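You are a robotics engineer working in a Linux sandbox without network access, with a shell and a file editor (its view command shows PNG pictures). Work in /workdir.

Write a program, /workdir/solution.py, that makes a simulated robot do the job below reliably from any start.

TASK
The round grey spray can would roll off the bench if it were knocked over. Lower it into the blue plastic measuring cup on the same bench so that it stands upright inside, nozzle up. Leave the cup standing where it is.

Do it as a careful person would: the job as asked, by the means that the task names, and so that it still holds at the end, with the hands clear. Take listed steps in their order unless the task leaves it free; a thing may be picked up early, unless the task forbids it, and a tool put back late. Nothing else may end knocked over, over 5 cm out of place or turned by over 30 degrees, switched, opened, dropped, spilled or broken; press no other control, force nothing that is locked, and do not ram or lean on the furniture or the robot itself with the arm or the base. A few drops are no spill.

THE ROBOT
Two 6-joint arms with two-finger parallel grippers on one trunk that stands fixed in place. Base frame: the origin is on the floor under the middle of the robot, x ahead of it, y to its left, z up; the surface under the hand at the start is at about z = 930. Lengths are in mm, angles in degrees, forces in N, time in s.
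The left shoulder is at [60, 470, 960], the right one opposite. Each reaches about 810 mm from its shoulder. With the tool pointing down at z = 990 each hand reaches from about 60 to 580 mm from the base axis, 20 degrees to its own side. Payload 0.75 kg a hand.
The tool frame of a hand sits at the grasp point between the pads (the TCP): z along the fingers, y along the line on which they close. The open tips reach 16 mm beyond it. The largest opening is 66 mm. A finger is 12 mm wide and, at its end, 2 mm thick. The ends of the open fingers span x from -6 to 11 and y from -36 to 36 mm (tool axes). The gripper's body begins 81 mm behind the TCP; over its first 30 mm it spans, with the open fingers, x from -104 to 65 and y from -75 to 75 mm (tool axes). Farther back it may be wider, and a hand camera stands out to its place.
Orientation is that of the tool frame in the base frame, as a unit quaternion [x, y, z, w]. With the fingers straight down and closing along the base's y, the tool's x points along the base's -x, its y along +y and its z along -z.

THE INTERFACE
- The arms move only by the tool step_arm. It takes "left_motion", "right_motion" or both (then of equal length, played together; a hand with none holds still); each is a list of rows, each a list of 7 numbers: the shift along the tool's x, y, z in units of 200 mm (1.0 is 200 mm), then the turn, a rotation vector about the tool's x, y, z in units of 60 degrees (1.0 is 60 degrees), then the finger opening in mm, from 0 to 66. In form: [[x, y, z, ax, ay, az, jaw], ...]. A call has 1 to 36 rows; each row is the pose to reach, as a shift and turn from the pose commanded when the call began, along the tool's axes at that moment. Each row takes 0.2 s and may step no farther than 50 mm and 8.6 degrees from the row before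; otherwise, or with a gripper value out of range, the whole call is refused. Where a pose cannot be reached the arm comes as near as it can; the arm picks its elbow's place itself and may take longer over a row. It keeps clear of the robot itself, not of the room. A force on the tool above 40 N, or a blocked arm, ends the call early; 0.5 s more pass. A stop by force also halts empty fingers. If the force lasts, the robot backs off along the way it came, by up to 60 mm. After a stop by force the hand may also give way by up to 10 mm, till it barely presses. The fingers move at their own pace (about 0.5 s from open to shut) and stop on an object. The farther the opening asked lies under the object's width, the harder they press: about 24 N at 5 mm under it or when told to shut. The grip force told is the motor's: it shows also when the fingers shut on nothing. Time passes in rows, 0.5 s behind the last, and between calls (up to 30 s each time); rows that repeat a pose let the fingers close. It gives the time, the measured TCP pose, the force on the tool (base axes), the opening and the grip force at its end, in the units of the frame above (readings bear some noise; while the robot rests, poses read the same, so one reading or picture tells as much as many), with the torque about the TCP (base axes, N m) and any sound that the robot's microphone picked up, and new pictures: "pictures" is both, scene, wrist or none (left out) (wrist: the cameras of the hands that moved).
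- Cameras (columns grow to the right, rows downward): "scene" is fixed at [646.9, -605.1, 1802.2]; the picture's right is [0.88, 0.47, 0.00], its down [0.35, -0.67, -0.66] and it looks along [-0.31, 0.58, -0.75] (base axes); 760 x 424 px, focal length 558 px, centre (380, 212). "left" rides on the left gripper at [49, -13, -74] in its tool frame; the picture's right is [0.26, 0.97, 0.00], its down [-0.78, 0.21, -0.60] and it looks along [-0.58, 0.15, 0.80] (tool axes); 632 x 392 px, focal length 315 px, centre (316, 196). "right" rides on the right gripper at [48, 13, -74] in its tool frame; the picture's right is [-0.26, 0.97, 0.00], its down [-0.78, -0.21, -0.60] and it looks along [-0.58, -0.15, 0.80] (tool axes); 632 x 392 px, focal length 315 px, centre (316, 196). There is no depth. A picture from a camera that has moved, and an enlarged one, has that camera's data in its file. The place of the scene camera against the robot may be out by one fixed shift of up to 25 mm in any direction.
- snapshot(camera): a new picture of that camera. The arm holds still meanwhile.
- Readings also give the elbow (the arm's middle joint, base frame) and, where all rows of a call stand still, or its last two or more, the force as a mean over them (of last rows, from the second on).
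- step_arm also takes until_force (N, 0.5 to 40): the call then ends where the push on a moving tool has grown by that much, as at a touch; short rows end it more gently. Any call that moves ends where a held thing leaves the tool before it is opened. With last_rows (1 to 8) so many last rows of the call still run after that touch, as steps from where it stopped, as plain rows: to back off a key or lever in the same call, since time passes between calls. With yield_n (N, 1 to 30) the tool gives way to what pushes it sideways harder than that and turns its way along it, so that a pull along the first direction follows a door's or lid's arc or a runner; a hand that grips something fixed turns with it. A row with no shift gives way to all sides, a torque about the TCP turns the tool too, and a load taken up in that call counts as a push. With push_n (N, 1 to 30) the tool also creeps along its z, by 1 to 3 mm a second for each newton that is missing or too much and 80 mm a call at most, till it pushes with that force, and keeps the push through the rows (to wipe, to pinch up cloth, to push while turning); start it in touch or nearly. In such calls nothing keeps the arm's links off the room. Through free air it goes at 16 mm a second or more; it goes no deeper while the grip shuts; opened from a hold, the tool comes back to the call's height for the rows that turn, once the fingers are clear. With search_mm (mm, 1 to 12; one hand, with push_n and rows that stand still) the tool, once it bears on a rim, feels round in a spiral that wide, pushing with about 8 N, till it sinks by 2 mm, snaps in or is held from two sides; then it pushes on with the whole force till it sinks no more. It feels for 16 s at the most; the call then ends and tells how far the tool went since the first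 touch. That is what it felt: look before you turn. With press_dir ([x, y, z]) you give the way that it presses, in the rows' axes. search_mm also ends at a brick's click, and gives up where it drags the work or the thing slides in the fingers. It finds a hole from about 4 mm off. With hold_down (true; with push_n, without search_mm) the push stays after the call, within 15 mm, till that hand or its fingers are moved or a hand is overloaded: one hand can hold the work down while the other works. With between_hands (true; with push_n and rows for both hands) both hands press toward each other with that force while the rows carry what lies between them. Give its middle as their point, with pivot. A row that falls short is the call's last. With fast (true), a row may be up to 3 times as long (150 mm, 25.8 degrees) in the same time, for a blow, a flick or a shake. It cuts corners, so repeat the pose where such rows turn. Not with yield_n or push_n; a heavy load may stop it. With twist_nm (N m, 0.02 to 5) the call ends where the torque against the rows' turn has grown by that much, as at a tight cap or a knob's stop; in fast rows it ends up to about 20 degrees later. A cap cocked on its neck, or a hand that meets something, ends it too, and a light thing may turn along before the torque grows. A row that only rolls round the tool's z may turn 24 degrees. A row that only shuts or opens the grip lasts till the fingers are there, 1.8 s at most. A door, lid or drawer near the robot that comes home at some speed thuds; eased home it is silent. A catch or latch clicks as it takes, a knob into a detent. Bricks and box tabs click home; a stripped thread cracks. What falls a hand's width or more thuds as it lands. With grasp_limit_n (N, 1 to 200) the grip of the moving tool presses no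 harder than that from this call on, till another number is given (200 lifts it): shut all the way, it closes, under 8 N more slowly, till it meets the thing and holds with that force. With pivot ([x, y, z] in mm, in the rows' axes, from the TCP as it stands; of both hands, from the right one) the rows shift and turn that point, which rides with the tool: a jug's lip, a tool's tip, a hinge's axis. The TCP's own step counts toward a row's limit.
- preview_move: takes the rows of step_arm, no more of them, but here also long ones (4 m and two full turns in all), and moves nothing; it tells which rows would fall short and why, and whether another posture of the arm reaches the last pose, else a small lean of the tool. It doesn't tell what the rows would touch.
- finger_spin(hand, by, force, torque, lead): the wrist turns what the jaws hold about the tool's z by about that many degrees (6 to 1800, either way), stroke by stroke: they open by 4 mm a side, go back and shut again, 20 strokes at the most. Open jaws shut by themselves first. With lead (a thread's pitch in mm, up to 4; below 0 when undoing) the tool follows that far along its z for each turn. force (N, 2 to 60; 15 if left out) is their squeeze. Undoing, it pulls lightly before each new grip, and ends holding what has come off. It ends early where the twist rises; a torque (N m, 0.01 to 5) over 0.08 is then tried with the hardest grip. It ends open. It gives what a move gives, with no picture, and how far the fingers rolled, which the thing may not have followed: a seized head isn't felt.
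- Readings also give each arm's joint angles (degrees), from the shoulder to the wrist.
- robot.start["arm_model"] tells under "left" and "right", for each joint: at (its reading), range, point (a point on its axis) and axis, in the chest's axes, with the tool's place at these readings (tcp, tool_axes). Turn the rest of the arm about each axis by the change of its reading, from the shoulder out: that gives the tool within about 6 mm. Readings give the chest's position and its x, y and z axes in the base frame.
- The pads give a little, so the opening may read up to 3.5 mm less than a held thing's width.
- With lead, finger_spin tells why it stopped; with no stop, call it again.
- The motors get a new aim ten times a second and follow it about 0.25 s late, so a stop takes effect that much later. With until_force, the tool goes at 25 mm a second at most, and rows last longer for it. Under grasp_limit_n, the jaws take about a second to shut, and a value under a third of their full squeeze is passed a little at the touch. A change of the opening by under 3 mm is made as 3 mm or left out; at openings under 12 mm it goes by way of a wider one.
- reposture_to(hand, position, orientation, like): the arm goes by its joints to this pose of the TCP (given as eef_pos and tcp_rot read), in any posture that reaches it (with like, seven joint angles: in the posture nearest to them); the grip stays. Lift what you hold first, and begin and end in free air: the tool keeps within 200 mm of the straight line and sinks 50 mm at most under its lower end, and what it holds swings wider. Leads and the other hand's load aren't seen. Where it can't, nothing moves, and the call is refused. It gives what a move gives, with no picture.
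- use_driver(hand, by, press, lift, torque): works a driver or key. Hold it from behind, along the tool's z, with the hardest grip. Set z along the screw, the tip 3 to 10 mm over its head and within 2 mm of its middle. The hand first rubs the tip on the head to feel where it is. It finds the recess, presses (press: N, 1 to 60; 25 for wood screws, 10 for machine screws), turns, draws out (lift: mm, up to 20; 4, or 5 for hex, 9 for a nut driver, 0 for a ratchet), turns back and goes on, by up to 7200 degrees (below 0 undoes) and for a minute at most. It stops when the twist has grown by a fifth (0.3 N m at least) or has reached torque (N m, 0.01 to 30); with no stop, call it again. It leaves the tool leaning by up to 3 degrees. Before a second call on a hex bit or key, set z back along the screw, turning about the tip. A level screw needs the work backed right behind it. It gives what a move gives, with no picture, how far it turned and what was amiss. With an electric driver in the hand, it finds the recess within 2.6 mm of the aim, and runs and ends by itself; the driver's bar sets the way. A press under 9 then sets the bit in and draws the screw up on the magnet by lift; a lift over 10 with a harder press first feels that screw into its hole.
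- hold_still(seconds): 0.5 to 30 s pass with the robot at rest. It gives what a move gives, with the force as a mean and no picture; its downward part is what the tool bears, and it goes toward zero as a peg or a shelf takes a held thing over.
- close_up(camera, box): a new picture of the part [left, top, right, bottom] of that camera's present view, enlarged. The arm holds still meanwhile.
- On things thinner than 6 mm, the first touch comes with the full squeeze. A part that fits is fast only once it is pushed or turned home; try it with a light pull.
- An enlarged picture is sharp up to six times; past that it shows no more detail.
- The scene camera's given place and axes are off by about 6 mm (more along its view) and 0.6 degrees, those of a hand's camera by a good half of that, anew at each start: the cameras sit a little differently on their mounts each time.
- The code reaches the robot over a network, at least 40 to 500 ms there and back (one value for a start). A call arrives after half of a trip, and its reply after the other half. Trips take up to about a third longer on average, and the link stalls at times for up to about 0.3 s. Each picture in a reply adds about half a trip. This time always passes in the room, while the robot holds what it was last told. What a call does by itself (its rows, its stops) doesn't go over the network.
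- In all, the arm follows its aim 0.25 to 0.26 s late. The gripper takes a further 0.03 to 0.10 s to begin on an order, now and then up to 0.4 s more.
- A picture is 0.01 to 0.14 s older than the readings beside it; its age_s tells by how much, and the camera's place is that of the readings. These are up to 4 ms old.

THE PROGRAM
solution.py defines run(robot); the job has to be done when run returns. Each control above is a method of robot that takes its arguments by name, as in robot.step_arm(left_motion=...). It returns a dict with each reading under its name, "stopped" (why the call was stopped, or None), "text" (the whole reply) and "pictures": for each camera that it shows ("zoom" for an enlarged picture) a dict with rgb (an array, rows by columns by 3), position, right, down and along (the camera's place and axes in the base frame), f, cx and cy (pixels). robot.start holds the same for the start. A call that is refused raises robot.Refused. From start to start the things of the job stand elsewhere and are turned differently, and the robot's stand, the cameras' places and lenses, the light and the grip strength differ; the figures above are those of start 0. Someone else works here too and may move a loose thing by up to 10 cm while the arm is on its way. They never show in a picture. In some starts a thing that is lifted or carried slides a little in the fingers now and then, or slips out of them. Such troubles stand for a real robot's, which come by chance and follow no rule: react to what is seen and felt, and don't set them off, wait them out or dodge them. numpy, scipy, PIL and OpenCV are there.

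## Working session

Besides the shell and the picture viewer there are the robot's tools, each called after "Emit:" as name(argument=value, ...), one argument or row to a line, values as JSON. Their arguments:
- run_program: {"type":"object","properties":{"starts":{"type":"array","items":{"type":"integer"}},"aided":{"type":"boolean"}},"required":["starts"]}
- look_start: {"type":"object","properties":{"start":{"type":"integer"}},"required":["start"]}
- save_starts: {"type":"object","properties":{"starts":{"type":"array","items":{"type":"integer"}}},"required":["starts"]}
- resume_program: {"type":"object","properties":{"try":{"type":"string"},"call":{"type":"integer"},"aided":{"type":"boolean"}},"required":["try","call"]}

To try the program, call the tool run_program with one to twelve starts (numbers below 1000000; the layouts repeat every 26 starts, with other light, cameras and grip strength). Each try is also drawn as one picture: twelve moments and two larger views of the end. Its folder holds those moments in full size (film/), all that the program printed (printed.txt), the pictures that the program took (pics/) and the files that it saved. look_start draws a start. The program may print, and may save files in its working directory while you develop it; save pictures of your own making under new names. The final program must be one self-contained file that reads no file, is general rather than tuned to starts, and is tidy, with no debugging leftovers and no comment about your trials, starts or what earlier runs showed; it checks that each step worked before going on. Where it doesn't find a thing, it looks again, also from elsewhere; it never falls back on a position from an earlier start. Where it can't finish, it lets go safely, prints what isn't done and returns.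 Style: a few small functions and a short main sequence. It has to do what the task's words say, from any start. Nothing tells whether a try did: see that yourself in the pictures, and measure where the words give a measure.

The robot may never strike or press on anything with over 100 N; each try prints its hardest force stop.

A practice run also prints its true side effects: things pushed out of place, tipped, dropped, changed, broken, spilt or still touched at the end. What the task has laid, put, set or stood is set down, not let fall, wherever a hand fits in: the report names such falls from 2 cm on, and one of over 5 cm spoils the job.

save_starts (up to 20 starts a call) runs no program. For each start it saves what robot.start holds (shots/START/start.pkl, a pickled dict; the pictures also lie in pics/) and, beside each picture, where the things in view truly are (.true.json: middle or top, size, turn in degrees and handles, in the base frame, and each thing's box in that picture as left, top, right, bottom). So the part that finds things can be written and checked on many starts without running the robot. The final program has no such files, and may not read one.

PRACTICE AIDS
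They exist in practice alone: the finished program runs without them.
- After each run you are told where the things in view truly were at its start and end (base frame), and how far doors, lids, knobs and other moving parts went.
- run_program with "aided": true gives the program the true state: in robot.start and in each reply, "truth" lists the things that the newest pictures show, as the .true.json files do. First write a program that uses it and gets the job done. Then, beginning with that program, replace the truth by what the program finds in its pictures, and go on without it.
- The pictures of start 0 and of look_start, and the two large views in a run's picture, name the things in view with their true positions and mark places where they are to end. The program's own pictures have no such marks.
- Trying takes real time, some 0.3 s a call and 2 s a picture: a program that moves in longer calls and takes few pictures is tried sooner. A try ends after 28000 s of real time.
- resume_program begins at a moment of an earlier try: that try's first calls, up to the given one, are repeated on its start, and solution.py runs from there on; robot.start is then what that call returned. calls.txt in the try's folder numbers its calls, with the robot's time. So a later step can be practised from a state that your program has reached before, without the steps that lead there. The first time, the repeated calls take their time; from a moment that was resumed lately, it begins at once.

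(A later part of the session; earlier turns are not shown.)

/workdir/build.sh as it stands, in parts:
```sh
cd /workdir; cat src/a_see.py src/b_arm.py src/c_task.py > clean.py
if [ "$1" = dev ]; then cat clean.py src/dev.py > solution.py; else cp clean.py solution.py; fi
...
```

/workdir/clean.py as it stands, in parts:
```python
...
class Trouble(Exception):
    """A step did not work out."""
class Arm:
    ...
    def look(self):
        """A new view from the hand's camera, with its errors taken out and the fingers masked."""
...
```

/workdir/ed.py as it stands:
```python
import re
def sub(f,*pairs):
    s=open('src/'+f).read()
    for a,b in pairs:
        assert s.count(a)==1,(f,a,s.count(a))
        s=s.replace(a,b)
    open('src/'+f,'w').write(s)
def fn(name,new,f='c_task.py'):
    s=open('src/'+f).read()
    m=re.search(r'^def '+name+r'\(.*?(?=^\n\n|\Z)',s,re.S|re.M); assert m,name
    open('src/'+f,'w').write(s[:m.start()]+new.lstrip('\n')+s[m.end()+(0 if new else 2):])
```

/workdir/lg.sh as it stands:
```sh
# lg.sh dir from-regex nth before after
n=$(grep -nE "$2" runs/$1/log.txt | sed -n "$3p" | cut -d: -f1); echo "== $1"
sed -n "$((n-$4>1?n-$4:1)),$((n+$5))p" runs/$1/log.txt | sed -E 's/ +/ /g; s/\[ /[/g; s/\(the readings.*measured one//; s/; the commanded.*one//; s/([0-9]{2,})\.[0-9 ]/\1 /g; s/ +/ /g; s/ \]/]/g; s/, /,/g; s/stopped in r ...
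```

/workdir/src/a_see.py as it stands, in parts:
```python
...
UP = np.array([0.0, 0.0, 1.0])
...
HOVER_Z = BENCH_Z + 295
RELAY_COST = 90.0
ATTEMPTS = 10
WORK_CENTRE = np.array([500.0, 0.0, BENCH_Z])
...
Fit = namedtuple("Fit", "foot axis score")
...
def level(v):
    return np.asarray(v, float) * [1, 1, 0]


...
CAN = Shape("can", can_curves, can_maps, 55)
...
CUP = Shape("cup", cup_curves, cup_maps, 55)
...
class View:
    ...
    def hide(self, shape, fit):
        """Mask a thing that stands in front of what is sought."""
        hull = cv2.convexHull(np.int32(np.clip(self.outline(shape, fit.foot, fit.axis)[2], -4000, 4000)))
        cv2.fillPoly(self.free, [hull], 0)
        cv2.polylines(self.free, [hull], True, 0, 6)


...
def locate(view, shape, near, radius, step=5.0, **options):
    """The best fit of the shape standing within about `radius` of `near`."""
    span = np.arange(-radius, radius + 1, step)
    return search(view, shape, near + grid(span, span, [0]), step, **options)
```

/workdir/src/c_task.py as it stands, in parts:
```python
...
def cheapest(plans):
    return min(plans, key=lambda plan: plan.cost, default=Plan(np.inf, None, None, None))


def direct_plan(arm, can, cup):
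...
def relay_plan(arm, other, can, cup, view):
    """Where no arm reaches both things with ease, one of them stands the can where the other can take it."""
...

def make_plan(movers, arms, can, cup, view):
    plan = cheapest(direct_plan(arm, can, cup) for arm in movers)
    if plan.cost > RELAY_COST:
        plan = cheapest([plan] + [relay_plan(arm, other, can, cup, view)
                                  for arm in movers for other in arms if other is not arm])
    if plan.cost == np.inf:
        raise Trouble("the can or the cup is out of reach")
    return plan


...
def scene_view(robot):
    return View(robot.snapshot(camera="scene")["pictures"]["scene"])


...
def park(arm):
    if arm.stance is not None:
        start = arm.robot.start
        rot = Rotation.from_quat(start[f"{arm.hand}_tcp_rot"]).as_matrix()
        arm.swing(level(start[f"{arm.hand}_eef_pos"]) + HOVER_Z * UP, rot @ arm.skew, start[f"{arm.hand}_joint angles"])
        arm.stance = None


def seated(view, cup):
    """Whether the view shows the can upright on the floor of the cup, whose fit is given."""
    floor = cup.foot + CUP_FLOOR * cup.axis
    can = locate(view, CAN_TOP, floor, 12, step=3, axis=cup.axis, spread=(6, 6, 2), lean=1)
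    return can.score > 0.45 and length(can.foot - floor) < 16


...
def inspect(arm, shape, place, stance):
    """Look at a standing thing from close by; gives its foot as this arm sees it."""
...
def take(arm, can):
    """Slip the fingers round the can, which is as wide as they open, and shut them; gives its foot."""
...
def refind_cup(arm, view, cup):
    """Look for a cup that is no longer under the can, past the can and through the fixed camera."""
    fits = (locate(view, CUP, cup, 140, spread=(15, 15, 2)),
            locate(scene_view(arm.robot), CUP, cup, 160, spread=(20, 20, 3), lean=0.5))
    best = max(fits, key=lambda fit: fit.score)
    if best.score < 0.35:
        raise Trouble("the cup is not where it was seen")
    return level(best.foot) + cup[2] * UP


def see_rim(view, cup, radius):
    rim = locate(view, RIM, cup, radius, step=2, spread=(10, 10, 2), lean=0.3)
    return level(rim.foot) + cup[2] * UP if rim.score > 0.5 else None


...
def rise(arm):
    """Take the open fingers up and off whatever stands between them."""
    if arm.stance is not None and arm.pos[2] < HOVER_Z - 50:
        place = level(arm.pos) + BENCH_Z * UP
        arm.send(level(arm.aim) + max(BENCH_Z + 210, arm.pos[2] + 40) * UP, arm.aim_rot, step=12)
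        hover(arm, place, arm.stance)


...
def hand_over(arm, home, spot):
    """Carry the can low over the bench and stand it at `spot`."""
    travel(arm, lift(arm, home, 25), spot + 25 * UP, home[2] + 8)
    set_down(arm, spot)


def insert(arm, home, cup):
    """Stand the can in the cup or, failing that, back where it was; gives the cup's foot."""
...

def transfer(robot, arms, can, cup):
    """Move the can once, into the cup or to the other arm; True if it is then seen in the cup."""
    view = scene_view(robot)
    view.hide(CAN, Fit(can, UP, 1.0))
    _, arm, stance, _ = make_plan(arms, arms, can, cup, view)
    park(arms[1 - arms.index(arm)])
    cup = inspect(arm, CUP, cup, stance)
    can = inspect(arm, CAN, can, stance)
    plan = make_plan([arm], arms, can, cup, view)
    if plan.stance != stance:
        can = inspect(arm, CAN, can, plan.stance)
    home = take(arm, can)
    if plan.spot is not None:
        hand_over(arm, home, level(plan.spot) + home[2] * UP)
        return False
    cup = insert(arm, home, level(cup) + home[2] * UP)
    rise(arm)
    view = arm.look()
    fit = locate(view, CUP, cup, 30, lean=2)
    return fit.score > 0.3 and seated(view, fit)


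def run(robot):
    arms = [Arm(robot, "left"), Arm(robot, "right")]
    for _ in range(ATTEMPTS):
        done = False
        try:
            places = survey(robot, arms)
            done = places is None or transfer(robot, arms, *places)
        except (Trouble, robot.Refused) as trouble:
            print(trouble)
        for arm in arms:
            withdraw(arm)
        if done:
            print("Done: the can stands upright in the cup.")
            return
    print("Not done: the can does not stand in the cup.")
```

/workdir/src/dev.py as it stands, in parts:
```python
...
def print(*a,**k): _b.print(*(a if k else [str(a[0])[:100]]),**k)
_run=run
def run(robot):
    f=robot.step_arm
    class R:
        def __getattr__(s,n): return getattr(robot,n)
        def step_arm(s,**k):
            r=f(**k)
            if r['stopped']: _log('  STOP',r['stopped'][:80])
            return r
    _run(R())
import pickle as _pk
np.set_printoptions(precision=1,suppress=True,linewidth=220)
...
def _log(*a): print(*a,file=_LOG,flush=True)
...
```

Emit:
run_program(
  starts=[47,50,51,53,55,56,60,66],
  aided=true,
)

```text
start 47: the program ran to its end; ended at 79 s after 63 calls; force stops 0; side effects: none; picture: runs/012_start47/film.png
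truly, at the start (base frame, mm): brake cleaner can middle [500.0, -18.0, 1027.0], turned 0.0 degrees; mixing cup middle [533.0, 219.0, 985.0], turned 157.0 degrees; spare hub bearing middle [550.0, -370.0, 980.0], slid to 0.0 (shut 0.0, open 16.0); wheel hub middle [550.0, -370.0, 956.0], turned -70.0 degrees
truly, at the end (base frame, mm): brake cleaner can middle [533.0, 212.0, 1031.0], turned 28.0 degrees; mixing cup middle [533.0, 219.0, 985.0], turned 157.0 degrees; spare hub bearing middle [550.0, -370.0, 980.0], slid to 0.0 (shut 0.0, open 16.0); wheel hub middle [550.0, -370.0, 956.0], turned -70.0 degrees
truly, parts that move: spare hub bearing slides from 0 (shut) to 16 (open) mm: 0 at the start, 0 to 0 on the way, 0 at the end
fake can [-95.  30.   0.]
fake cup [-98.  22.   0.]
fake cup2 [ 67. -74.   0.]
Done: the can stands upright in the cup.

start 50: the program ran to its end; ended at 79 s after 65 calls; force stops 0; side effects: none; picture: runs/012_start50/film.png
truly, at the start (base frame, mm): brake cleaner can middle [375.0, 8.0, 1027.0], turned 145.0 degrees; mixing cup middle [509.0, 150.0, 985.0], turned -122.0 degrees; spare hub bearing middle [527.0, -350.0, 980.0], slid to 0.0 (shut 0.0, open 16.0); wheel hub middle [527.0, -350.0, 956.0], turned -70.0 degrees
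truly, at the end (base frame, mm): brake cleaner can middle [512.0, 148.0, 1031.0], turned 169.0 degrees; mixing cup middle [509.0, 150.0, 985.0], turned -122.0 degrees; spare hub bearing middle [527.0, -350.0, 980.0], slid to 0.0 (shut 0.0, open 16.0); wheel hub middle [527.0, -350.0, 956.0], turned -70.0 degrees
truly, parts that move: spare hub bearing slides from 0 (shut) to 16 (open) mm: 0 at the start, 0 to 0 on the way, 0 at the end
fake can [13. 99.  0.]
fake cup [  6. 100.   0.]
fake cup2 [63. 78.  0.]
Done: the can stands upright in the cup.

start 51: the program ran to its end; ended at 211 s after 162 calls; force stops 0; side effects: none; picture: runs/012_start51/film.png
truly, at the start (base frame, mm): brake cleaner can middle [464.0, -44.0, 1027.0], turned 58.0 degrees; mixing cup middle [487.0, 151.0, 985.0], turned 14.0 degrees; spare hub bearing middle [600.0, -359.0, 980.0], slid to 0.0 (shut 0.0, open 16.0); wheel hub middle [600.0, -359.0, 956.0], turned -70.0 degrees
truly, at the end (base frame, mm): brake cleaner can middle [491.0, 152.0, 1031.0], turned 85.0 degrees; mixing cup middle [487.0, 151.0, 985.0], turned 14.0 degrees; spare hub bearing middle [600.0, -359.0, 980.0], slid to 0.0 (shut 0.0, open 16.0); wheel hub middle [600.0, -359.0, 956.0], turned -70.0 degrees
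truly, parts that move: spare hub bearing slides from 0 (shut) to 16 (open) mm: 0 at the start, 0 to 0 on the way, 0 at the end
fake can [-80. -61.   0.]
fake cup [-77.  64.   0.]
fake cup2 [-21.  98.   0.]
the cup is not where it was seen
the can is sliding out of the fingers
Done: the can stands upright in the cup.

start 53: the program ran to its end; ended at 74 s after 70 calls; force stops 0; side effects: none; picture: runs/012_start53/film.png
truly, at the start (base frame, mm): brake cleaner can middle [421.0, -41.0, 1027.0], turned 15.0 degrees; mixing cup middle [444.0, 130.0, 985.0], turned 14.0 degrees; spare hub bearing middle [600.0, -430.0, 980.0], slid to 0.0 (shut 0.0, open 16.0); wheel hub middle [600.0, -430.0, 956.0], turned -70.0 degrees
truly, at the end (base frame, mm): brake cleaner can middle [439.0, 124.0, 1031.0], turned 33.0 degrees; mixing cup middle [443.0, 129.0, 985.0], turned 14.0 degrees; spare hub bearing middle [600.0, -430.0, 980.0], slid to 0.0 (shut 0.0, open 16.0); wheel hub middle [600.0, -430.0, 956.0], turned -70.0 degrees
truly, parts that move: spare hub bearing slides from 0 (shut) to 16 (open) mm: 0 at the start, 0 to 0 on the way, 0 at the end
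fake can [41. 91.  0.]
fake cup [-73.  68.   0.]
fake cup2 [48. 88.  0.]
Done: the can stands upright in the cup.

start 55: the program ran to its end; ended at 77 s after 68 calls; force stops 0; side effects: none; picture: runs/012_start55/film.png
truly, at the start (base frame, mm): brake cleaner can middle [403.0, -84.0, 1027.0], turned -137.0 degrees; mixing cup middle [358.0, 130.0, 985.0], turned -166.0 degrees; spare hub bearing middle [550.0, -344.0, 980.0], slid to 0.0 (shut 0.0, open 16.0); wheel hub middle [550.0, -344.0, 956.0], turned -70.0 degrees
truly, at the end (base frame, mm): brake cleaner can middle [357.0, 132.0, 1031.0], turned -131.0 degrees; mixing cup middle [358.0, 130.0, 985.0], turned -166.0 degrees; spare hub bearing middle [550.0, -344.0, 980.0], slid to 0.0 (shut 0.0, open 16.0); wheel hub middle [550.0, -344.0, 956.0], turned -70.0 degrees
truly, parts that move: spare hub bearing slides from 0 (shut) to 16 (open) mm: 0 at the start, 0 to 0 on the way, 0 at the end
fake can [-50.  87.   0.]
fake cup [-83.  55.   0.]
fake cup2 [-72.  69.   0.]
Done: the can stands upright in the cup.

start 56: the program ran to its end; ended at 72 s after 63 calls; force stops 0; side effects: none; picture: runs/012_start56/film.png
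truly, at the start (base frame, mm): brake cleaner can middle [405.0, 51.0, 1027.0], turned 14.0 degrees; mixing cup middle [489.0, 216.0, 985.0], turned 159.0 degrees
truly, at the end (base frame, mm): brake cleaner can middle [498.0, 214.0, 1031.0], turned 31.0 degrees; mixing cup middle [491.0, 216.0, 985.0], turned 159.0 degrees
truly, parts that move: spare hub bearing slides from 0 (shut) to 16 (open) mm: 0 at the start, 0 to 0 on the way, 0 at the end
fake can [25. 97.  0.]
fake cup [-14. -99.   0.]
the can or the cup is out of reach
fake cup2 [56. 83.  0.]
Done: the can stands upright in the cup.

start 60: the program ran to its end; ended at 79 s after 66 calls; force stops 0; side effects: none; picture: runs/012_start60/film.png
truly, at the start (base frame, mm): brake cleaner can middle [456.0, 61.0, 1027.0], turned -97.0 degrees; mixing cup middle [587.0, 186.0, 985.0], turned 47.0 degrees; spare hub bearing middle [550.0, -326.0, 980.0], slid to 0.0 (shut 0.0, open 16.0); wheel hub middle [550.0, -326.0, 956.0], turned -70.0 degrees
truly, at the end (base frame, mm): brake cleaner can middle [588.0, 190.0, 1031.0], turned -82.0 degrees; mixing cup middle [587.0, 186.0, 985.0], turned 47.0 degrees; spare hub bearing middle [550.0, -326.0, 980.0], slid to 0.0 (shut 0.0, open 16.0); wheel hub middle [550.0, -326.0, 956.0], turned -70.0 degrees
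truly, parts that move: spare hub bearing slides from 0 (shut) to 16 (open) mm: 0 at the start, 0 to 0 on the way, 0 at the end
fake can [22. 98.  0.]
fake cup [91. 42.  0.]
fake cup2 [-97.  26.   0.]
Done: the can stands upright in the cup.

start 66: the program ran to its end; ended at 97 s after 67 calls; force stops 2, the hardest at 40 N; side effects: none; picture: runs/012_start66/film.png
truly, at the start (base frame, mm): brake cleaner can middle [436.0, -135.0, 1027.0], turned -72.0 degrees; mixing cup middle [361.0, 30.0, 985.0], turned 92.0 degrees; spare hub bearing middle [550.0, -423.0, 980.0], slid to 0.0 (shut 0.0, open 16.0); wheel hub middle [550.0, -423.0, 956.0], turned -70.0 degrees
truly, at the end (base frame, mm): brake cleaner can middle [359.0, 34.0, 1031.0], turned -71.0 degrees; mixing cup middle [361.0, 30.0, 985.0], turned 92.0 degrees; spare hub bearing middle [550.0, -423.0, 980.0], slid to 0.0 (shut 0.0, open 16.0); wheel hub middle [550.0, -423.0, 956.0], turned -70.0 degrees
truly, parts that move: spare hub bearing slides from 0 (shut) to 16 (open) mm: 0 at the start, 0 to 0 on the way, 0 at the end
fake can [  6. 100.   0.]
fake cup [  -6. -100.    0.]
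fake cup2 [ 86. -52.   0.]
Done: the can stands upright in the cup.
```

```bash
cd /workdir && python st.py 012; bash lg.sh 012_start51 '^EXC' 1 12 3; bash lg.sh 012_start66 'STOP' 1 5 10; grep -h -A4 '^inspect.*cup' runs/0{09,11,12}*/log.txt | grep -E 'see [0-9]+ cup' | awk '{print $4}' | sort -n | head -8 | xargs; grep -h -A2 '^refind' runs/012*/log.txt | grep see | awk '{print $4}' | xargs
```

```text
47 Scup75 Scan100 Hcup56 Hcan94 Tcan76 held62 rim12 cup22 Htop67 F27 s561 off 0/13 tilt 0 3 1 0
50 Scup45 Scan61 Hcup55 Hcan94 Tcan79 held49 rim10 cup41 Htop60 F25 s568 off 3/6 tilt 0 4 1 0
51 Scup43 Scan83 Hcup51 Hcan91 Tcan80 held47 rim18 cup30 Htop64 F24 s552 off 2/8 tilt 0 4 2 1 can:hover3
53 Scup70 Scan100 Hcup38 Hcan91 Tcan77 held48 rim23 cup34 Htop65 F20 s533 off 1/7 tilt 1 3 1 0 can:take3
55 Scup87 Scan87 Hcup31 Hcan93 Tcan79 held57 rim7 cup5 Htop60 F22 s539 off 2/12 tilt 0 4 1 0
56 Scup71 Scan99 Hcup59 Hcan97 Tcan76 held61 rim14 cup19 Htop66 F21 s522 off 6/9 tilt 0 4 2 0
60 Scup78 Scan99 Hcup49 Hcan92 Tcan78 held56 rim8 cup4 Htop66 F25 s562 off 1/5 tilt 0 4 2 1
66 Scup62 Scan88 Hcup38 Hcan94 Tcan76 held56 rim0 cup0 Htop69 F26 s567 off 5/18 tilt 0 8 2 0
== 012_start51
bring_over left [462 245 939]
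travel left [462 245 1087]
 send l 47 [439 83 1228] lag [8.7 -13 -32] F [12 -20 5] s 506 w 63 [444,84,1188]/1 [487,151,985]/0
 see 19 held_can 0.61 [440 83 1097] tilt 1.5
 send l 50 [452 162 1223] lag [8.2 -13 -26] F [13 -14 4] s 475 w 63 [457,163,1184]/0 [487,151,985]/0
 see 20 held_can 0.53 [451 163 1095] tilt 0.4
 send l 53 [464 248 1221] lag [7.8 -8.9 -23] F [14 -12 4] s 451 w 63 [468,250,1183]/0 [487,151,985]/0
 see 21 held_can 0.65 [463 250 1092] tilt 0.4
 see 22 rim 0.18 [470 192 939] tilt 0.0
refind_cup left [462 245 939]
 see 23 cup 0.34 [480 153 939] tilt 0.3
 see 24 cup 0.30 [487 176 939] tilt 0.1
EXC in refind_cup Trouble('the cup is not where it was seen')
EXC in bring_over Trouble('the cup is not where it was seen')
 see 25 held_can 0.65 [462 250 1092] tilt 0.4
travel left [414 26 1087]
== 012_start66
 send l 46 [445 -128 1058] lag [-3. -0.6 -13] F [-12 24 0] s 564 w 63 [436,-135,1027]/0 [361,30,985]/0
insert left [445 -128 937] [437 -27 937]
lift left [445 -128 937]
 send l 48 [443 -126 1057] lag [1.8 -8.4 -60] F [0 0 -14] s 567 w 63 [434,-133,1028]/2 [361,30,985]/0
 see 17 held_can 0.62 [441 -120 935] tilt 3.3
 STOP STOP4 the force on the tool passed its limit at 40 N (th
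 STOP STOP12 the force on the tool passed its limit at 40 N (t
 send l 61 [409 -36 1234] lag [4.4 -11 -32] F [2 -1 -13] s 547 w 63 [402,-48,1209]/8 [361,30,985]/0
 see 18 held_can 0.57 [418 -44 1112] tilt 5.3
bring_over left [437 -27 937]
travel left [437 -27 1085]
 send l 63 [429 -18 1234] lag [-3.1 -2.9 -6.5] F [-9 18 -17] s 552 w 63 [421,-30,1209]/5 [361,30,985]/0
 see 19 held_can 0.60 [431 -24 1111] tilt 2.6
 see 20 rim 0.00 [411 -3.7 937] tilt 0.0
refind_cup left [437 -27 937]
 see 21 cup 0.00 [457 -57 937] tilt 0.0
0.61 0.66 0.69 0.70 0.71 0.73 0.73 0.74
0.22 0.72 0.55 0.41 0.34 0.30 0.55 0.34 0.05 0.83 0.56 0.19 0.04 0.77 0.00 0.55
```

```bash
cd /workdir && python - <<'E'
from ed import *
fn('make_plan','''
def make_plan(arms, can, cup, view):
    """The cheapest way to move the can; an arm that is already at work is preferred."""
    plans = [direct_plan(arm, can, cup) for arm in arms]
    if cheapest(plans).cost > RELAY_COST:
        plans += [relay_plan(arm, other, can, cup, view) for arm, other in (arms, arms[::-1])]
    plan = cheapest(plan._replace(cost=plan.cost + SWAP_COST * (plan.arm.stance is None)) for plan in plans)
    if plan.cost == np.inf:
        raise Trouble("the can or the cup is out of reach")
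    return plan
''')
fn('transfer','''
def prepare(robot, arms, can, cup):
    """Plan, and look closely at both things with the chosen arm, till the plan holds for what it sees."""
    view = scene_view(robot)
    view.hide(CAN, Fit(can, UP, 1.0))
    plan = make_plan(arms, can, cup, view)
    for _ in range(3):
        arm, stance = plan.arm, plan.stance
        park(arms[1 - arms.index(arm)])
        cup = inspect(arm, CUP, cup, stance)
        can = inspect(arm, CAN, can, stance)
        plan = make_plan(arms, can, cup, view)
        if plan.arm is arm:
            return plan, can if plan.stance == stance else inspect(arm, CAN, can, plan.stance), cup
    raise Trouble("neither arm reaches the can and the cup")


def transfer(plan, can, cup):
    """Move the can once, into the cup or to the other arm; True if it is then seen in the cup."""
    arm = plan.arm
    home = take(arm, can)
    if plan.spot is not None:
        hand_over(arm, home, level(plan.spot) + home[2] * UP)
        return False
    cup = insert(arm, home, level(cup) + home[2] * UP)
    rise(arm)
    view = arm.look()
    fit = locate(view, CUP, cup, 30, lean=2)
    return fit.score > 0.22 and seated(view, fit)
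''')
sub('c_task.py',("transfer(robot, arms, *places)","transfer(*prepare(robot, arms, *places))"),("best.score < 0.35","best.score < 0.25"),("rim.score > 0.5","rim.score > 0.42"))
sub('a_see.py',("RELAY_COST = 90.0","RELAY_COST, SWAP_COST = 90.0, 80.0          # of passing the can to the other arm; of changing arms before"))
sub('dev.py',("    _run(R())","    _run(R())\n    _log('final'); v=scene_view(robot); f=locate(v,CUP,WORK_CENTRE,380,spread=(20,20,3),lean=.5); _b.print('scene seated',round(f.score,2),seated(v,f))"))
E
sh build.sh dev
```

```text
(no output)
```

Emit:
run_program(
  starts=[52,54,57,58,59,61,62,65,67,68,70,71],
  aided=true,
)

```text
start 52: the program ran to its end; ended at 140 s after 105 calls; force stops 0; side effects: none; picture: runs/013_start52/film.png
truly, at the start (base frame, mm): brake cleaner can middle [422.0, -142.0, 1027.0], turned 53.0 degrees; mixing cup middle [578.0, 121.0, 985.0], turned 115.0 degrees; spare hub bearing middle [550.0, -382.0, 980.0], slid to 0.0 (shut 0.0, open 16.0); wheel hub middle [550.0, -382.0, 956.0], turned -70.0 degrees
truly, at the end (base frame, mm): brake cleaner can middle [567.0, 119.0, 1031.0], turned 91.0 degrees; mixing cup middle [574.0, 120.0, 985.0], turned 114.0 degrees; spare hub bearing middle [550.0, -382.0, 980.0], slid to 0.0 (shut 0.0, open 16.0); wheel hub middle [550.0, -382.0, 956.0], turned -70.0 degrees
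truly, parts that move: spare hub bearing slides from 0 (shut) to 16 (open) mm: 0 at the start, 0 to 0 on the way, 0 at the end
Done: the can stands upright in the cup.
scene seated 0.38 True

start 54: the program crashed; ended at 3 s after 2 calls; force stops 0; side effects: none; picture: runs/013_start54/film.png
truly, at the start (base frame, mm): brake cleaner can middle [584.0, -78.0, 1027.0], turned -85.0 degrees; mixing cup middle [586.0, 103.0, 985.0], turned -12.0 degrees
truly, at the end (base frame, mm): brake cleaner can middle [584.0, -78.0, 1027.0], turned -85.0 degrees; mixing cup middle [586.0, 103.0, 985.0], turned -12.0 degrees
Traceback (most recent call last):
  File "solution.py", line 846, in run
    _run(R())
    ~~~~^^^^^
  File "solution.py", line 822, in run
    done = places is None or transfer(*prepare(robot, arms, *places))
                                       ~~~~~~~^^^^^^^^^^^^^^^^^^^^^^
  File "solution.py", line 790, in prepare
    plan = make_plan(arms, can, cup, view)
  File "solution.py", line 874, in g
    r=f(*x,**k)
  File "solution.py", line 481, in make_plan
    plan = cheapest(plan._replace(cost=plan.cost + SWAP_COST * (plan.arm.stance is None)) for plan in plans)
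  File "solution.py", line 442, in cheapest
    return min(plans, key=lambda plan: plan.cost, default=Plan(np.inf, None, None, None))
  File "solution.py", line 481, in <genexpr>
    plan = cheapest(plan._replace(cost=plan.cost + SWAP_COST * (plan.arm.stance is None)) for plan in plans)
                                                                ^^^^^^^^^^^^^^^
AttributeError: 'NoneType' object has no attribute 'stance'

start 57: the program crashed; ended at 3 s after 2 calls; force stops 0; side effects: none; picture: runs/013_start57/film.png
truly, at the start (base frame, mm): brake cleaner can middle [594.0, -49.0, 1027.0], turned 165.0 degrees; mixing cup middle [500.0, 72.0, 985.0], turned 48.0 degrees; spare hub bearing middle [700.0, -441.0, 980.0], slid to 0.0 (shut 0.0, open 16.0)
truly, at the end (base frame, mm): brake cleaner can middle [594.0, -49.0, 1027.0], turned 165.0 degrees; mixing cup middle [500.0, 72.0, 985.0], turned 48.0 degrees; spare hub bearing middle [700.0, -441.0, 980.0], slid to 0.0 (shut 0.0, open 16.0)
truly, parts that move: spare hub bearing slides from 0 (shut) to 16 (open) mm: 0 at the start, 0 to 0 on the way, 0 at the end
Traceback (most recent call last):
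  File "solution.py", line 846, in run
    _run(R())
    ~~~~^^^^^
  File "solution.py", line 822, in run
    done = places is None or transfer(*prepare(robot, arms, *places))
                                       ~~~~~~~^^^^^^^^^^^^^^^^^^^^^^
  File "solution.py", line 790, in prepare
    plan = make_plan(arms, can, cup, view)
  File "solution.py", line 874, in g
    r=f(*x,**k)
  File "solution.py", line 481, in make_plan
    plan = cheapest(plan._replace(cost=plan.cost + SWAP_COST * (plan.arm.stance is None)) for plan in plans)
  File "solution.py", line 442, in cheapest
    return min(plans, key=lambda plan: plan.cost, default=Plan(np.inf, None, None, None))
  File "solution.py", line 481, in <genexpr>
    plan = cheapest(plan._replace(cost=plan.cost + SWAP_COST * (plan.arm.stance is None)) for plan in plans)
                                                                ^^^^^^^^^^^^^^^
AttributeError: 'NoneType' object has no attribute 'stance'

start 58: the program ran to its end; ended at 107 s after 96 calls; force stops 0; side effects: none; picture: runs/013_start58/film.png
truly, at the start (base frame, mm): brake cleaner can middle [582.0, 3.0, 1027.0], turned 82.0 degrees; mixing cup middle [591.0, 167.0, 985.0], turned 139.0 degrees
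truly, at the end (base frame, mm): brake cleaner can middle [596.0, 165.0, 1031.0], turned 99.0 degrees; mixing cup middle [591.0, 167.0, 985.0], turned 139.0 degrees
truly, parts that move: spare hub bearing slides from 0 (shut) to 16 (open) mm: 0 at the start, 0 to 0 on the way, 0 at the end
the left arm stopped in row 12 (left hand): the held thing left the tool; the commanded pose is now 
Done: the can stands upright in the cup.
scene seated 0.33 True

start 59: the program ran to its end; ended at 71 s after 59 calls; force stops 2, the hardest at 40 N; side effects: none; picture: runs/013_start59/film.png
truly, at the start (base frame, mm): brake cleaner can middle [520.0, -64.0, 1027.0], turned -63.0 degrees; mixing cup middle [555.0, 96.0, 985.0], turned 51.0 degrees; spare hub bearing middle [586.0, -300.0, 980.0], slid to 0.0 (shut 0.0, open 16.0); wheel hub middle [586.0, -300.0, 956.0], turned -70.0 degrees
truly, at the end (base frame, mm): brake cleaner can middle [556.0, 101.0, 1031.0], turned -58.0 degrees; mixing cup middle [555.0, 96.0, 985.0], turned 51.0 degrees; spare hub bearing middle [586.0, -300.0, 980.0], slid to 0.0 (shut 0.0, open 16.0); wheel hub middle [586.0, -300.0, 956.0], turned -70.0 degrees
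truly, parts that move: spare hub bearing slides from 0 (shut) to 16 (open) mm: 0 at the start, 0 to 0 on the way, 0 at the end
Done: the can stands upright in the cup.
scene seated 0.4 True

start 61: the program ran to its end; ended at 131 s after 107 calls; force stops 0; side effects: none; picture: runs/013_start61/film.png
truly, at the start (base frame, mm): brake cleaner can middle [371.0, -123.0, 1027.0], turned 110.0 degrees; mixing cup middle [404.0, 27.0, 985.0], turned -152.0 degrees; spare hub bearing middle [550.0, -408.0, 980.0], slid to 0.0 (shut 0.0, open 16.0); wheel hub middle [550.0, -408.0, 956.0], turned -70.0 degrees
truly, at the end (base frame, mm): brake cleaner can middle [401.0, 27.0, 1031.0], turned 120.0 degrees; mixing cup middle [404.0, 27.0, 985.0], turned -152.0 degrees; spare hub bearing middle [550.0, -408.0, 980.0], slid to 0.0 (shut 0.0, open 16.0); wheel hub middle [550.0, -408.0, 956.0], turned -70.0 degrees
truly, parts that move: spare hub bearing slides from 0 (shut) to 16 (open) mm: 0 at the start, 0 to 0 on the way, 0 at the end
the can is sliding out of the fingers
Done: the can stands upright in the cup.
scene seated 0.59 False

start 62: the program ran to its end; ended at 178 s after 143 calls; force stops 0; side effects: none; picture: runs/013_start62/film.png
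truly, at the start (base frame, mm): brake cleaner can middle [448.0, -33.0, 1027.0], turned 70.0 degrees; mixing cup middle [366.0, 97.0, 985.0], turned 157.0 degrees; spare hub bearing middle [484.0, -350.0, 980.0], slid to 0.0 (shut 0.0, open 16.0); wheel hub middle [484.0, -350.0, 956.0], turned -70.0 degrees
truly, at the end (base frame, mm): brake cleaner can middle [370.0, 100.0, 1031.0], turned 78.0 degrees; mixing cup middle [366.0, 97.0, 985.0], turned 157.0 degrees; spare hub bearing middle [484.0, -350.0, 980.0], slid to 0.0 (shut 0.0, open 16.0); wheel hub middle [484.0, -350.0, 956.0], turned -70.0 degrees
truly, parts that move: spare hub bearing slides from 0 (shut) to 16 (open) mm: 0 at the start, 0 to 0 on the way, 0 at the end
the can met something on its way down
Done: the can stands upright in the cup.
scene seated 0.43 True

start 65: the program ran to its end; ended at 79 s after 60 calls; force stops 0; side effects: none; picture: runs/013_start65/film.png
truly, at the start (base frame, mm): brake cleaner can middle [451.0, -46.0, 1027.0], turned -90.0 degrees; mixing cup middle [347.0, 118.0, 985.0], turned 140.0 degrees; spare hub bearing middle [550.0, -390.0, 980.0], slid to 0.0 (shut 0.0, open 16.0); wheel hub middle [550.0, -390.0, 956.0], turned -70.0 degrees
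truly, at the end (base frame, mm): brake cleaner can middle [354.0, 117.0, 1031.0], turned -94.0 degrees; mixing cup middle [347.0, 118.0, 985.0], turned 140.0 degrees; spare hub bearing middle [550.0, -390.0, 980.0], slid to 0.0 (shut 0.0, open 16.0); wheel hub middle [550.0, -390.0, 956.0], turned -70.0 degrees
truly, parts that move: spare hub bearing slides from 0 (shut) to 16 (open) mm: 0 at the start, 0 to 0 on the way, 0 at the end
Done: the can stands upright in the cup.
scene seated 0.32 True

start 67: the program ran to its end; ended at 85 s after 68 calls; force stops 0; side effects: none; picture: runs/013_start67/film.png
truly, at the start (base frame, mm): brake cleaner can middle [346.0, -100.0, 1027.0], turned -26.0 degrees; mixing cup middle [304.0, 32.0, 985.0], turned -162.0 degrees; spare hub bearing middle [484.0, -450.0, 980.0], slid to 0.0 (shut 0.0, open 16.0); wheel hub middle [484.0, -450.0, 956.0], turned -70.0 degrees
truly, at the end (base frame, mm): brake cleaner can middle [310.0, 35.0, 1031.0], turned -19.0 degrees; mixing cup middle [304.0, 32.0, 985.0], turned -161.0 degrees; spare hub bearing middle [484.0, -450.0, 980.0], slid to 0.0 (shut 0.0, open 16.0); wheel hub middle [484.0, -450.0, 956.0], turned -70.0 degrees
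truly, parts that move: spare hub bearing slides from 0 (shut) to 16 (open) mm: 0 at the start, 0 to 0 on the way, 0 at the end
Done: the can stands upright in the cup.
scene seated 0.33 True

start 68: the program ran to its end; ended at 78 s after 62 calls; force stops 0; side effects: none; picture: runs/013_start68/film.png
truly, at the start (base frame, mm): brake cleaner can middle [342.0, -120.0, 1027.0], turned 146.0 degrees; mixing cup middle [527.0, -109.0, 985.0], turned -69.0 degrees
truly, at the end (base frame, mm): brake cleaner can middle [524.0, -109.0, 1031.0], turned 137.0 degrees; mixing cup middle [527.0, -109.0, 985.0], turned -69.0 degrees
truly, parts that move: spare hub bearing slides from 0 (shut) to 16 (open) mm: 0 at the start, 0 to 0 on the way, 0 at the end
Done: the can stands upright in the cup.
scene seated 0.37 True

start 70: the program crashed; ended at 3 s after 2 calls; force stops 0; side effects: none; picture: runs/013_start70/film.png
truly, at the start (base frame, mm): brake cleaner can middle [528.0, -203.0, 1027.0], turned -63.0 degrees; mixing cup middle [485.0, 54.0, 985.0], turned -129.0 degrees; spare hub bearing middle [607.0, -500.0, 980.0], slid to 0.0 (shut 0.0, open 16.0); wheel hub middle [607.0, -500.0, 956.0], turned -70.0 degrees
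truly, at the end (base frame, mm): brake cleaner can middle [528.0, -203.0, 1027.0], turned -63.0 degrees; mixing cup middle [485.0, 54.0, 985.0], turned -129.0 degrees; spare hub bearing middle [607.0, -500.0, 980.0], slid to 0.0 (shut 0.0, open 16.0); wheel hub middle [607.0, -500.0, 956.0], turned -70.0 degrees
truly, parts that move: spare hub bearing slides from 0 (shut) to 16 (open) mm: 0 at the start, 0 to 0 on the way, 0 at the end
Traceback (most recent call last):
  File "solution.py", line 846, in run
    _run(R())
    ~~~~^^^^^
  File "solution.py", line 822, in run
    done = places is None or transfer(*prepare(robot, arms, *places))
                                       ~~~~~~~^^^^^^^^^^^^^^^^^^^^^^
  File "solution.py", line 790, in prepare
    plan = make_plan(arms, can, cup, view)
  File "solution.py", line 874, in g
    r=f(*x,**k)
  File "solution.py", line 481, in make_plan
    plan = cheapest(plan._replace(cost=plan.cost + SWAP_COST * (plan.arm.stance is None)) for plan in plans)
  File "solution.py", line 442, in cheapest
    return min(plans, key=lambda plan: plan.cost, default=Plan(np.inf, None, None, None))
  File "solution.py", line 481, in <genexpr>
    plan = cheapest(plan._replace(cost=plan.cost + SWAP_COST * (plan.arm.stance is None)) for plan in plans)
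                                                                ^^^^^^^^^^^^^^^
AttributeError: 'NoneType' object has no attribute 'stance'

start 71: the program ran to its end; ended at 95 s after 63 calls; force stops 0; side effects: none; picture: runs/013_start71/film.png
truly, at the start (base frame, mm): brake cleaner can middle [465.0, -27.0, 1027.0], turned -138.0 degrees; mixing cup middle [468.0, 91.0, 985.0], turned 98.0 degrees; spare hub bearing middle [550.0, -267.0, 980.0], slid to 0.0 (shut 0.0, open 16.0)
truly, at the end (base frame, mm): brake cleaner can middle [467.0, 86.0, 1031.0], turned -130.0 degrees; mixing cup middle [468.0, 91.0, 985.0], turned 98.0 degrees; spare hub bearing middle [550.0, -267.0, 980.0], slid to 0.0 (shut 0.0, open 16.0); wheel hub middle [550.0, -267.0, 956.0], turned -70.0 degrees
truly, parts that move: spare hub bearing slides from 0 (shut) to 16 (open) mm: 0 at the start, 0 to 0 on the way, 0 at the end
Done: the can stands upright in the cup.
scene seated 0.5 True
```

```bash
cd /workdir && python st.py 013 | cut -c1-170; bash lg.sh 013_start62 '^lower' 1 4 10; grep PLAN runs/013_start{59,62}/log.txt; bash lg.sh 013_start59 'STOP' 1 3 2;  bash lg.sh 013_start58 'STOP' 1 3 9
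```

```text
52 Scup80 Scan85 Hcup42 Hcan81 Tcan72 held54 rim87 Htop69 cup38 top80 F23 s536 off 9/10 tilt 0 3 3 0 cup:lower3
54 Scup72 Scan93 F0 s0  tilt None None None None
57 Scup86 Scan89 F0 s0  tilt None None None None
58 Scup47 Scan79 Hcup59 Hcan92 Tcan60 held51 rim77 Htop68 cup33 top72 F30 s567 off 3/5 tilt 0 4 1 0
59 Scup63 Scan100 Hcup44 Hcan89 Tcan76 held52 rim84 Htop69 cup40 top56 F28 s548 off 4/9 tilt 0 9 2 1
61 Scup67 Scan83 Hcup50 Hcan85 Tcan52 held42 rim92 Htop64 cup59 top28 F28 s546 off 1/6 tilt 0 3 4 0
62 Scup70 Scan97 Hcup54 Hcan56 Tcan46 held52 rim87 Htop60 cup43 top63 F29 s561 off 2/10 tilt 2 4 4 1 can:take4
65 Scup76 Scan97 Hcup54 Hcan81 Tcan60 held54 rim79 Htop70 cup32 top67 F21 s544 off 5/9 tilt 0 4 1 1
67 Scup80 Scan73 Hcup46 Hcan77 Tcan52 held55 rim80 Htop78 cup33 top90 F25 s522 off 4/0 tilt 7 4 2 0 can:take10 can:take5 can:take5 can:take3
68 Scup80 Scan45 Hcup54 Htop0 Hcan28 Tcan51 held43 rim83 cup37 top65 F27 s559 off 2/-2 tilt 0 3 2 0
70 Scup79 Scan70 F0 s0  tilt None None None None
71 Scup59 Scan85 Hcup38 Hcan71 Tcan63 held61 rim84 Htop64 cup50 top65 F22 s538 off 1/11 tilt 0 4 1 0
== 013_start62
 see 15 held_can 0.64 [433 -19 961] tilt 2.5
travel right [377 -80 964]
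 send r 34 [380 -79 1102] lag [4.6 5.2 -26] F [10 14 -3] s 403 w 63 [392,-91,1062]/0 [366,97,985]/0
 see 16 held_can 0.62 [380 -77 974] tilt 0.6
lower right [377 -80 939]
 send r 36 [376 -82 1088] lag [3.4 3.8 -26] F [7 15 -3] s 391 w 63 [388,-95,1048]/1 [366,97,985]/0
 send r 39 [376 -81 1067] lag [-0.7 -0.5 1.5] F [-1 -1 7] s 382 w 63 [389,-94,1027]/0 [366,97,985]/0
 send r 40 [377 -81 1066] lag [-0.2 -0.3 7.1] F [-2 0 10] s 380 w 63 [390,-94,1027]/0 [366,97,985]/0
 send r 41 [376 -81 1066] lag [-0.5 -0.1 12] F [-2 1 13] s 378 w 63 [390,-94,1027]/0 [366,97,985]/0
 send r 42 [377 -81 1066] lag [-0.1 -0.3 1.3] F [-3 -4 3] s 381 w 63 [390,-94,1027]/0 [366,97,985]/0
 send r 43 [376 -80 1063] lag [-0.7 -0. -2.2] F [-2 -2 3] s 381 w 66 [390,-94,1027]/0 [366,97,985]/0
withdraw left
rise left
withdraw right
rise right
runs/013_start59/log.txt:PLAN 207 left Stance(pitch=14, swerve=16) None
runs/013_start59/log.txt:PLAN 162 left Stance(pitch=14, swerve=16) None
runs/013_start62/log.txt:PLAN 184 right Stance(pitch=23, swerve=16) [389.7 -89.7 930. ]
runs/013_start62/log.txt:PLAN 98 right Stance(pitch=23, swerve=16) [377.1 -80.5 943.4]
runs/013_start62/log.txt:PLAN 80 left Stance(pitch=23, swerve=16) None
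runs/013_start62/log.txt:PLAN 0 left Stance(pitch=23, swerve=16) None
runs/013_start62/log.txt:PLAN 80 left Stance(pitch=23, swerve=16) None
runs/013_start62/log.txt:PLAN 0 left Stance(pitch=23, swerve=16) None
== 013_start59
lift left [513 -70 936]
 send l 27 [512 -70 1062] lag [3.9 -7.1 -56] F [0 2 -12] s 548 w 65 [520,-65,1031]/3 [555,96,985]/0
 see 14 held_can 0.62 [509 -65 942] tilt 3.2
 STOP STOP5 the force on the tool passed its limit at 40 N (th
 STOP STOP14 the force on the tool passed its limit at 40 N (t
 send l 40 [468 -3.6 1227] lag [5.5 -9.6 -33] F [2 -1 -13] s 539 w 65 [477,-5,1198]/9 [555,96,985]/0
== 013_start58
lift left [578 13 932]
 send l 31 [577 17 1070] lag [4.5 -2.2 -45] F [6 -5 -1] s 543 w 63 [580,10,1028]/1 [591,167,985]/0
 see 16 held_can 0.55 [579 18 936] tilt 1.0
 STOP STOP12 the held thing left the tool; the commanded pose 
 send l 35 [545 50 1171] lag [0. 0. 0.] F [0 1 0] s 546 w 0.0 STOP12 the held thing left the tool [568,27,1027]/0 [591,167,985]/0
EXC in lift Trouble('the left arm STOP12 the held thing left the tool')
EXC in insert Trouble('the left arm STOP12 the held thing left the tool')
withdraw left
 send l 36 [545 50 1171] lag [0.1 0.1 0.1] F [0 1 1] s 546 w 66 [568,27,1027]/0 [591,167,985]/0
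rise left
 send l 38 [544 53 1216] lag [-1.2 3.1 5.] F [-18 20 -14] s 567 w 66 [568,27,1027]/0 [591,167,985]/0
hover left [545 50 930] Stance(pitch=17,swerve=16)
 send l 40 [445 95 1216] lag [3.8 -2.9 -8.2] F [12 -14 8] s 484 w 66 [568,27,1027]/0 [591,167,985]/0
```

```bash
cd /workdir && bash lg.sh 013_start62 '^lower' 2 3 9; bash lg.sh 013_start67 '^insert' 1 21 0 | grep -v 'see' ; bash lg.sh 013_start59 '^bring' 1 1 8
```

```text
== 013_start62
 see 31 held_can 0.52 [359 -47 1063] tilt 1.6
EXC in lift Trouble('the can is sliding out of the fingers')
 see 32 held_can 0.52 [360 -48 1051] tilt 2.1
lower left [384 -98 938]
 send l 87 [361 -49 1222] lag [2.6 -4. -17] F [2 -5 3] s 540 w 63 [367,-52,1130]/4 [366,97,985]/0
 send l 89 [363 -52 1206] lag [0.9 -2.1 -10] F [1 -2 3] s 540 w 63 [368,-53,1114]/2 [366,97,985]/0
 send l 90 [369 -64 1178] lag [1.1 -1.5 -16] F [-4 12 -7] s 539 w 63 [374,-62,1086]/1 [366,97,985]/0
 send l 92 [376 -80 1152] lag [0.9 -0.2 -21] F [-9 22 -12] s 540 w 63 [381,-77,1059]/0 [366,97,985]/0
 send l 93 [381 -95 1135] lag [0.3 -0.6 -16] F [-2 3 1] s 540 w 63 [388,-95,1042]/2 [366,97,985]/0
 send l 95 [384 -98 1120] lag [0. 0.2 -8.4] F [-2 9 1] s 538 w 63 [391,-97,1028]/2 [366,97,985]/0
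 send l 98 [384 -99 1120] lag [0.3 0.4 31] F [7 -17 22] s 531 w 63 [392,-97,1028]/2 [366,97,985]/0
 send l 100 [384 -98 1120] lag [0.4 1.4 1.3] F [-5 18 -2] s 539 w 63 [391,-97,1028]/2 [366,97,985]/0
EXC in insert Trouble('the can met something on its way down')
== 013_start67
 send r 21 [300 -121 1060] lag [-1.1 -2.7 -5.8] F [-8 -10 -3] s 313 w 66 [346,-100,1027]/0 [304,32,985]/0
 send r 23 [305 -115 1059] lag [-3. -2.4 -6.7] F [-7 -10 -2] s 316 w 66 [346,-100,1027]/0 [304,32,985]/0
 send r 24 [308 -115 1060] lag [-2.8 -2. -6.1] F [-7 -7 0] s 316 w 66 [346,-100,1027]/0 [304,32,985]/0
 send r 26 [313 -112 1059] lag [-2.9 -2.7 -7.] F [-9 -10 -1] s 319 w 66 [346,-100,1027]/0 [304,32,985]/0
 send r 28 [321 -106 1060] lag [-2.4 -2.5 -6.3] F [-8 -12 -1] s 329 w 66 [348,-98,1028]/1 [304,32,985]/0
 send r 30 [332 -97 1062] lag [-1.8 -3.3 -3.9] F [-7 -11 -1] s 340 w 66 [356,-92,1030]/7 [304,32,985]/0
 send r 32 [325 -100 1055] lag [2.7 2. -8.3] F [7 11 2] s 333 w 66 [352,-94,1029]/5 [304,32,985]/0
 send r 34 [321 -103 1053] lag [3.3 2.4 -14] F [10 12 -2] s 329 w 66 [348,-96,1028]/2 [304,32,985]/0
 send r 35 [320 -103 1054] lag [0.3 -1. -20] F [-1 2 -6] s 329 w 66 [348,-96,1028]/2 [304,32,985]/0
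 send r 37 [327 -95 1073] lag [-2.8 -2. -7.] F [-8 -11 -3] s 341 w 66 [345,-95,1027]/0 [304,32,985]/0
 send r 40 [329 -94 1073] lag [-1.5 -0.6 -6.8] F [-2 -6 0] s 342 w 64 [346,-93,1027]/0 [304,32,985]/0
insert right [328 -94 934] [287 36 934]
== 013_start59
 see 15 held_can 0.52 [482 -14 1107] tilt 7.8
bring_over left [551 92 936]
travel left [551 92 1084]
 send l 42 [510 46 1226] lag [-0.5 -3.4 -12] F [-9 11 -16] s 548 w 65 [516,47,1197]/3 [555,96,985]/0
 see 16 held_can 0.60 [513 42 1104] tilt 2.0
 send l 44 [551 96 1216] lag [0.1 -0.8 -2.7] F [5 -7 4] s 545 w 65 [557,97,1187]/2 [555,96,985]/0
 see 17 held_can 0.55 [553 93 1095] tilt 1.1
 see 18 rim 0.98 [548 95 936] tilt 0.0
centre_over left [548 95 936]
 send l 46 [551 95 1184] lag [4.7 -1.8 -13] F [14 -14 4] s 533 w 65 [557,98,1154]/0 [555,96,985]/0
```

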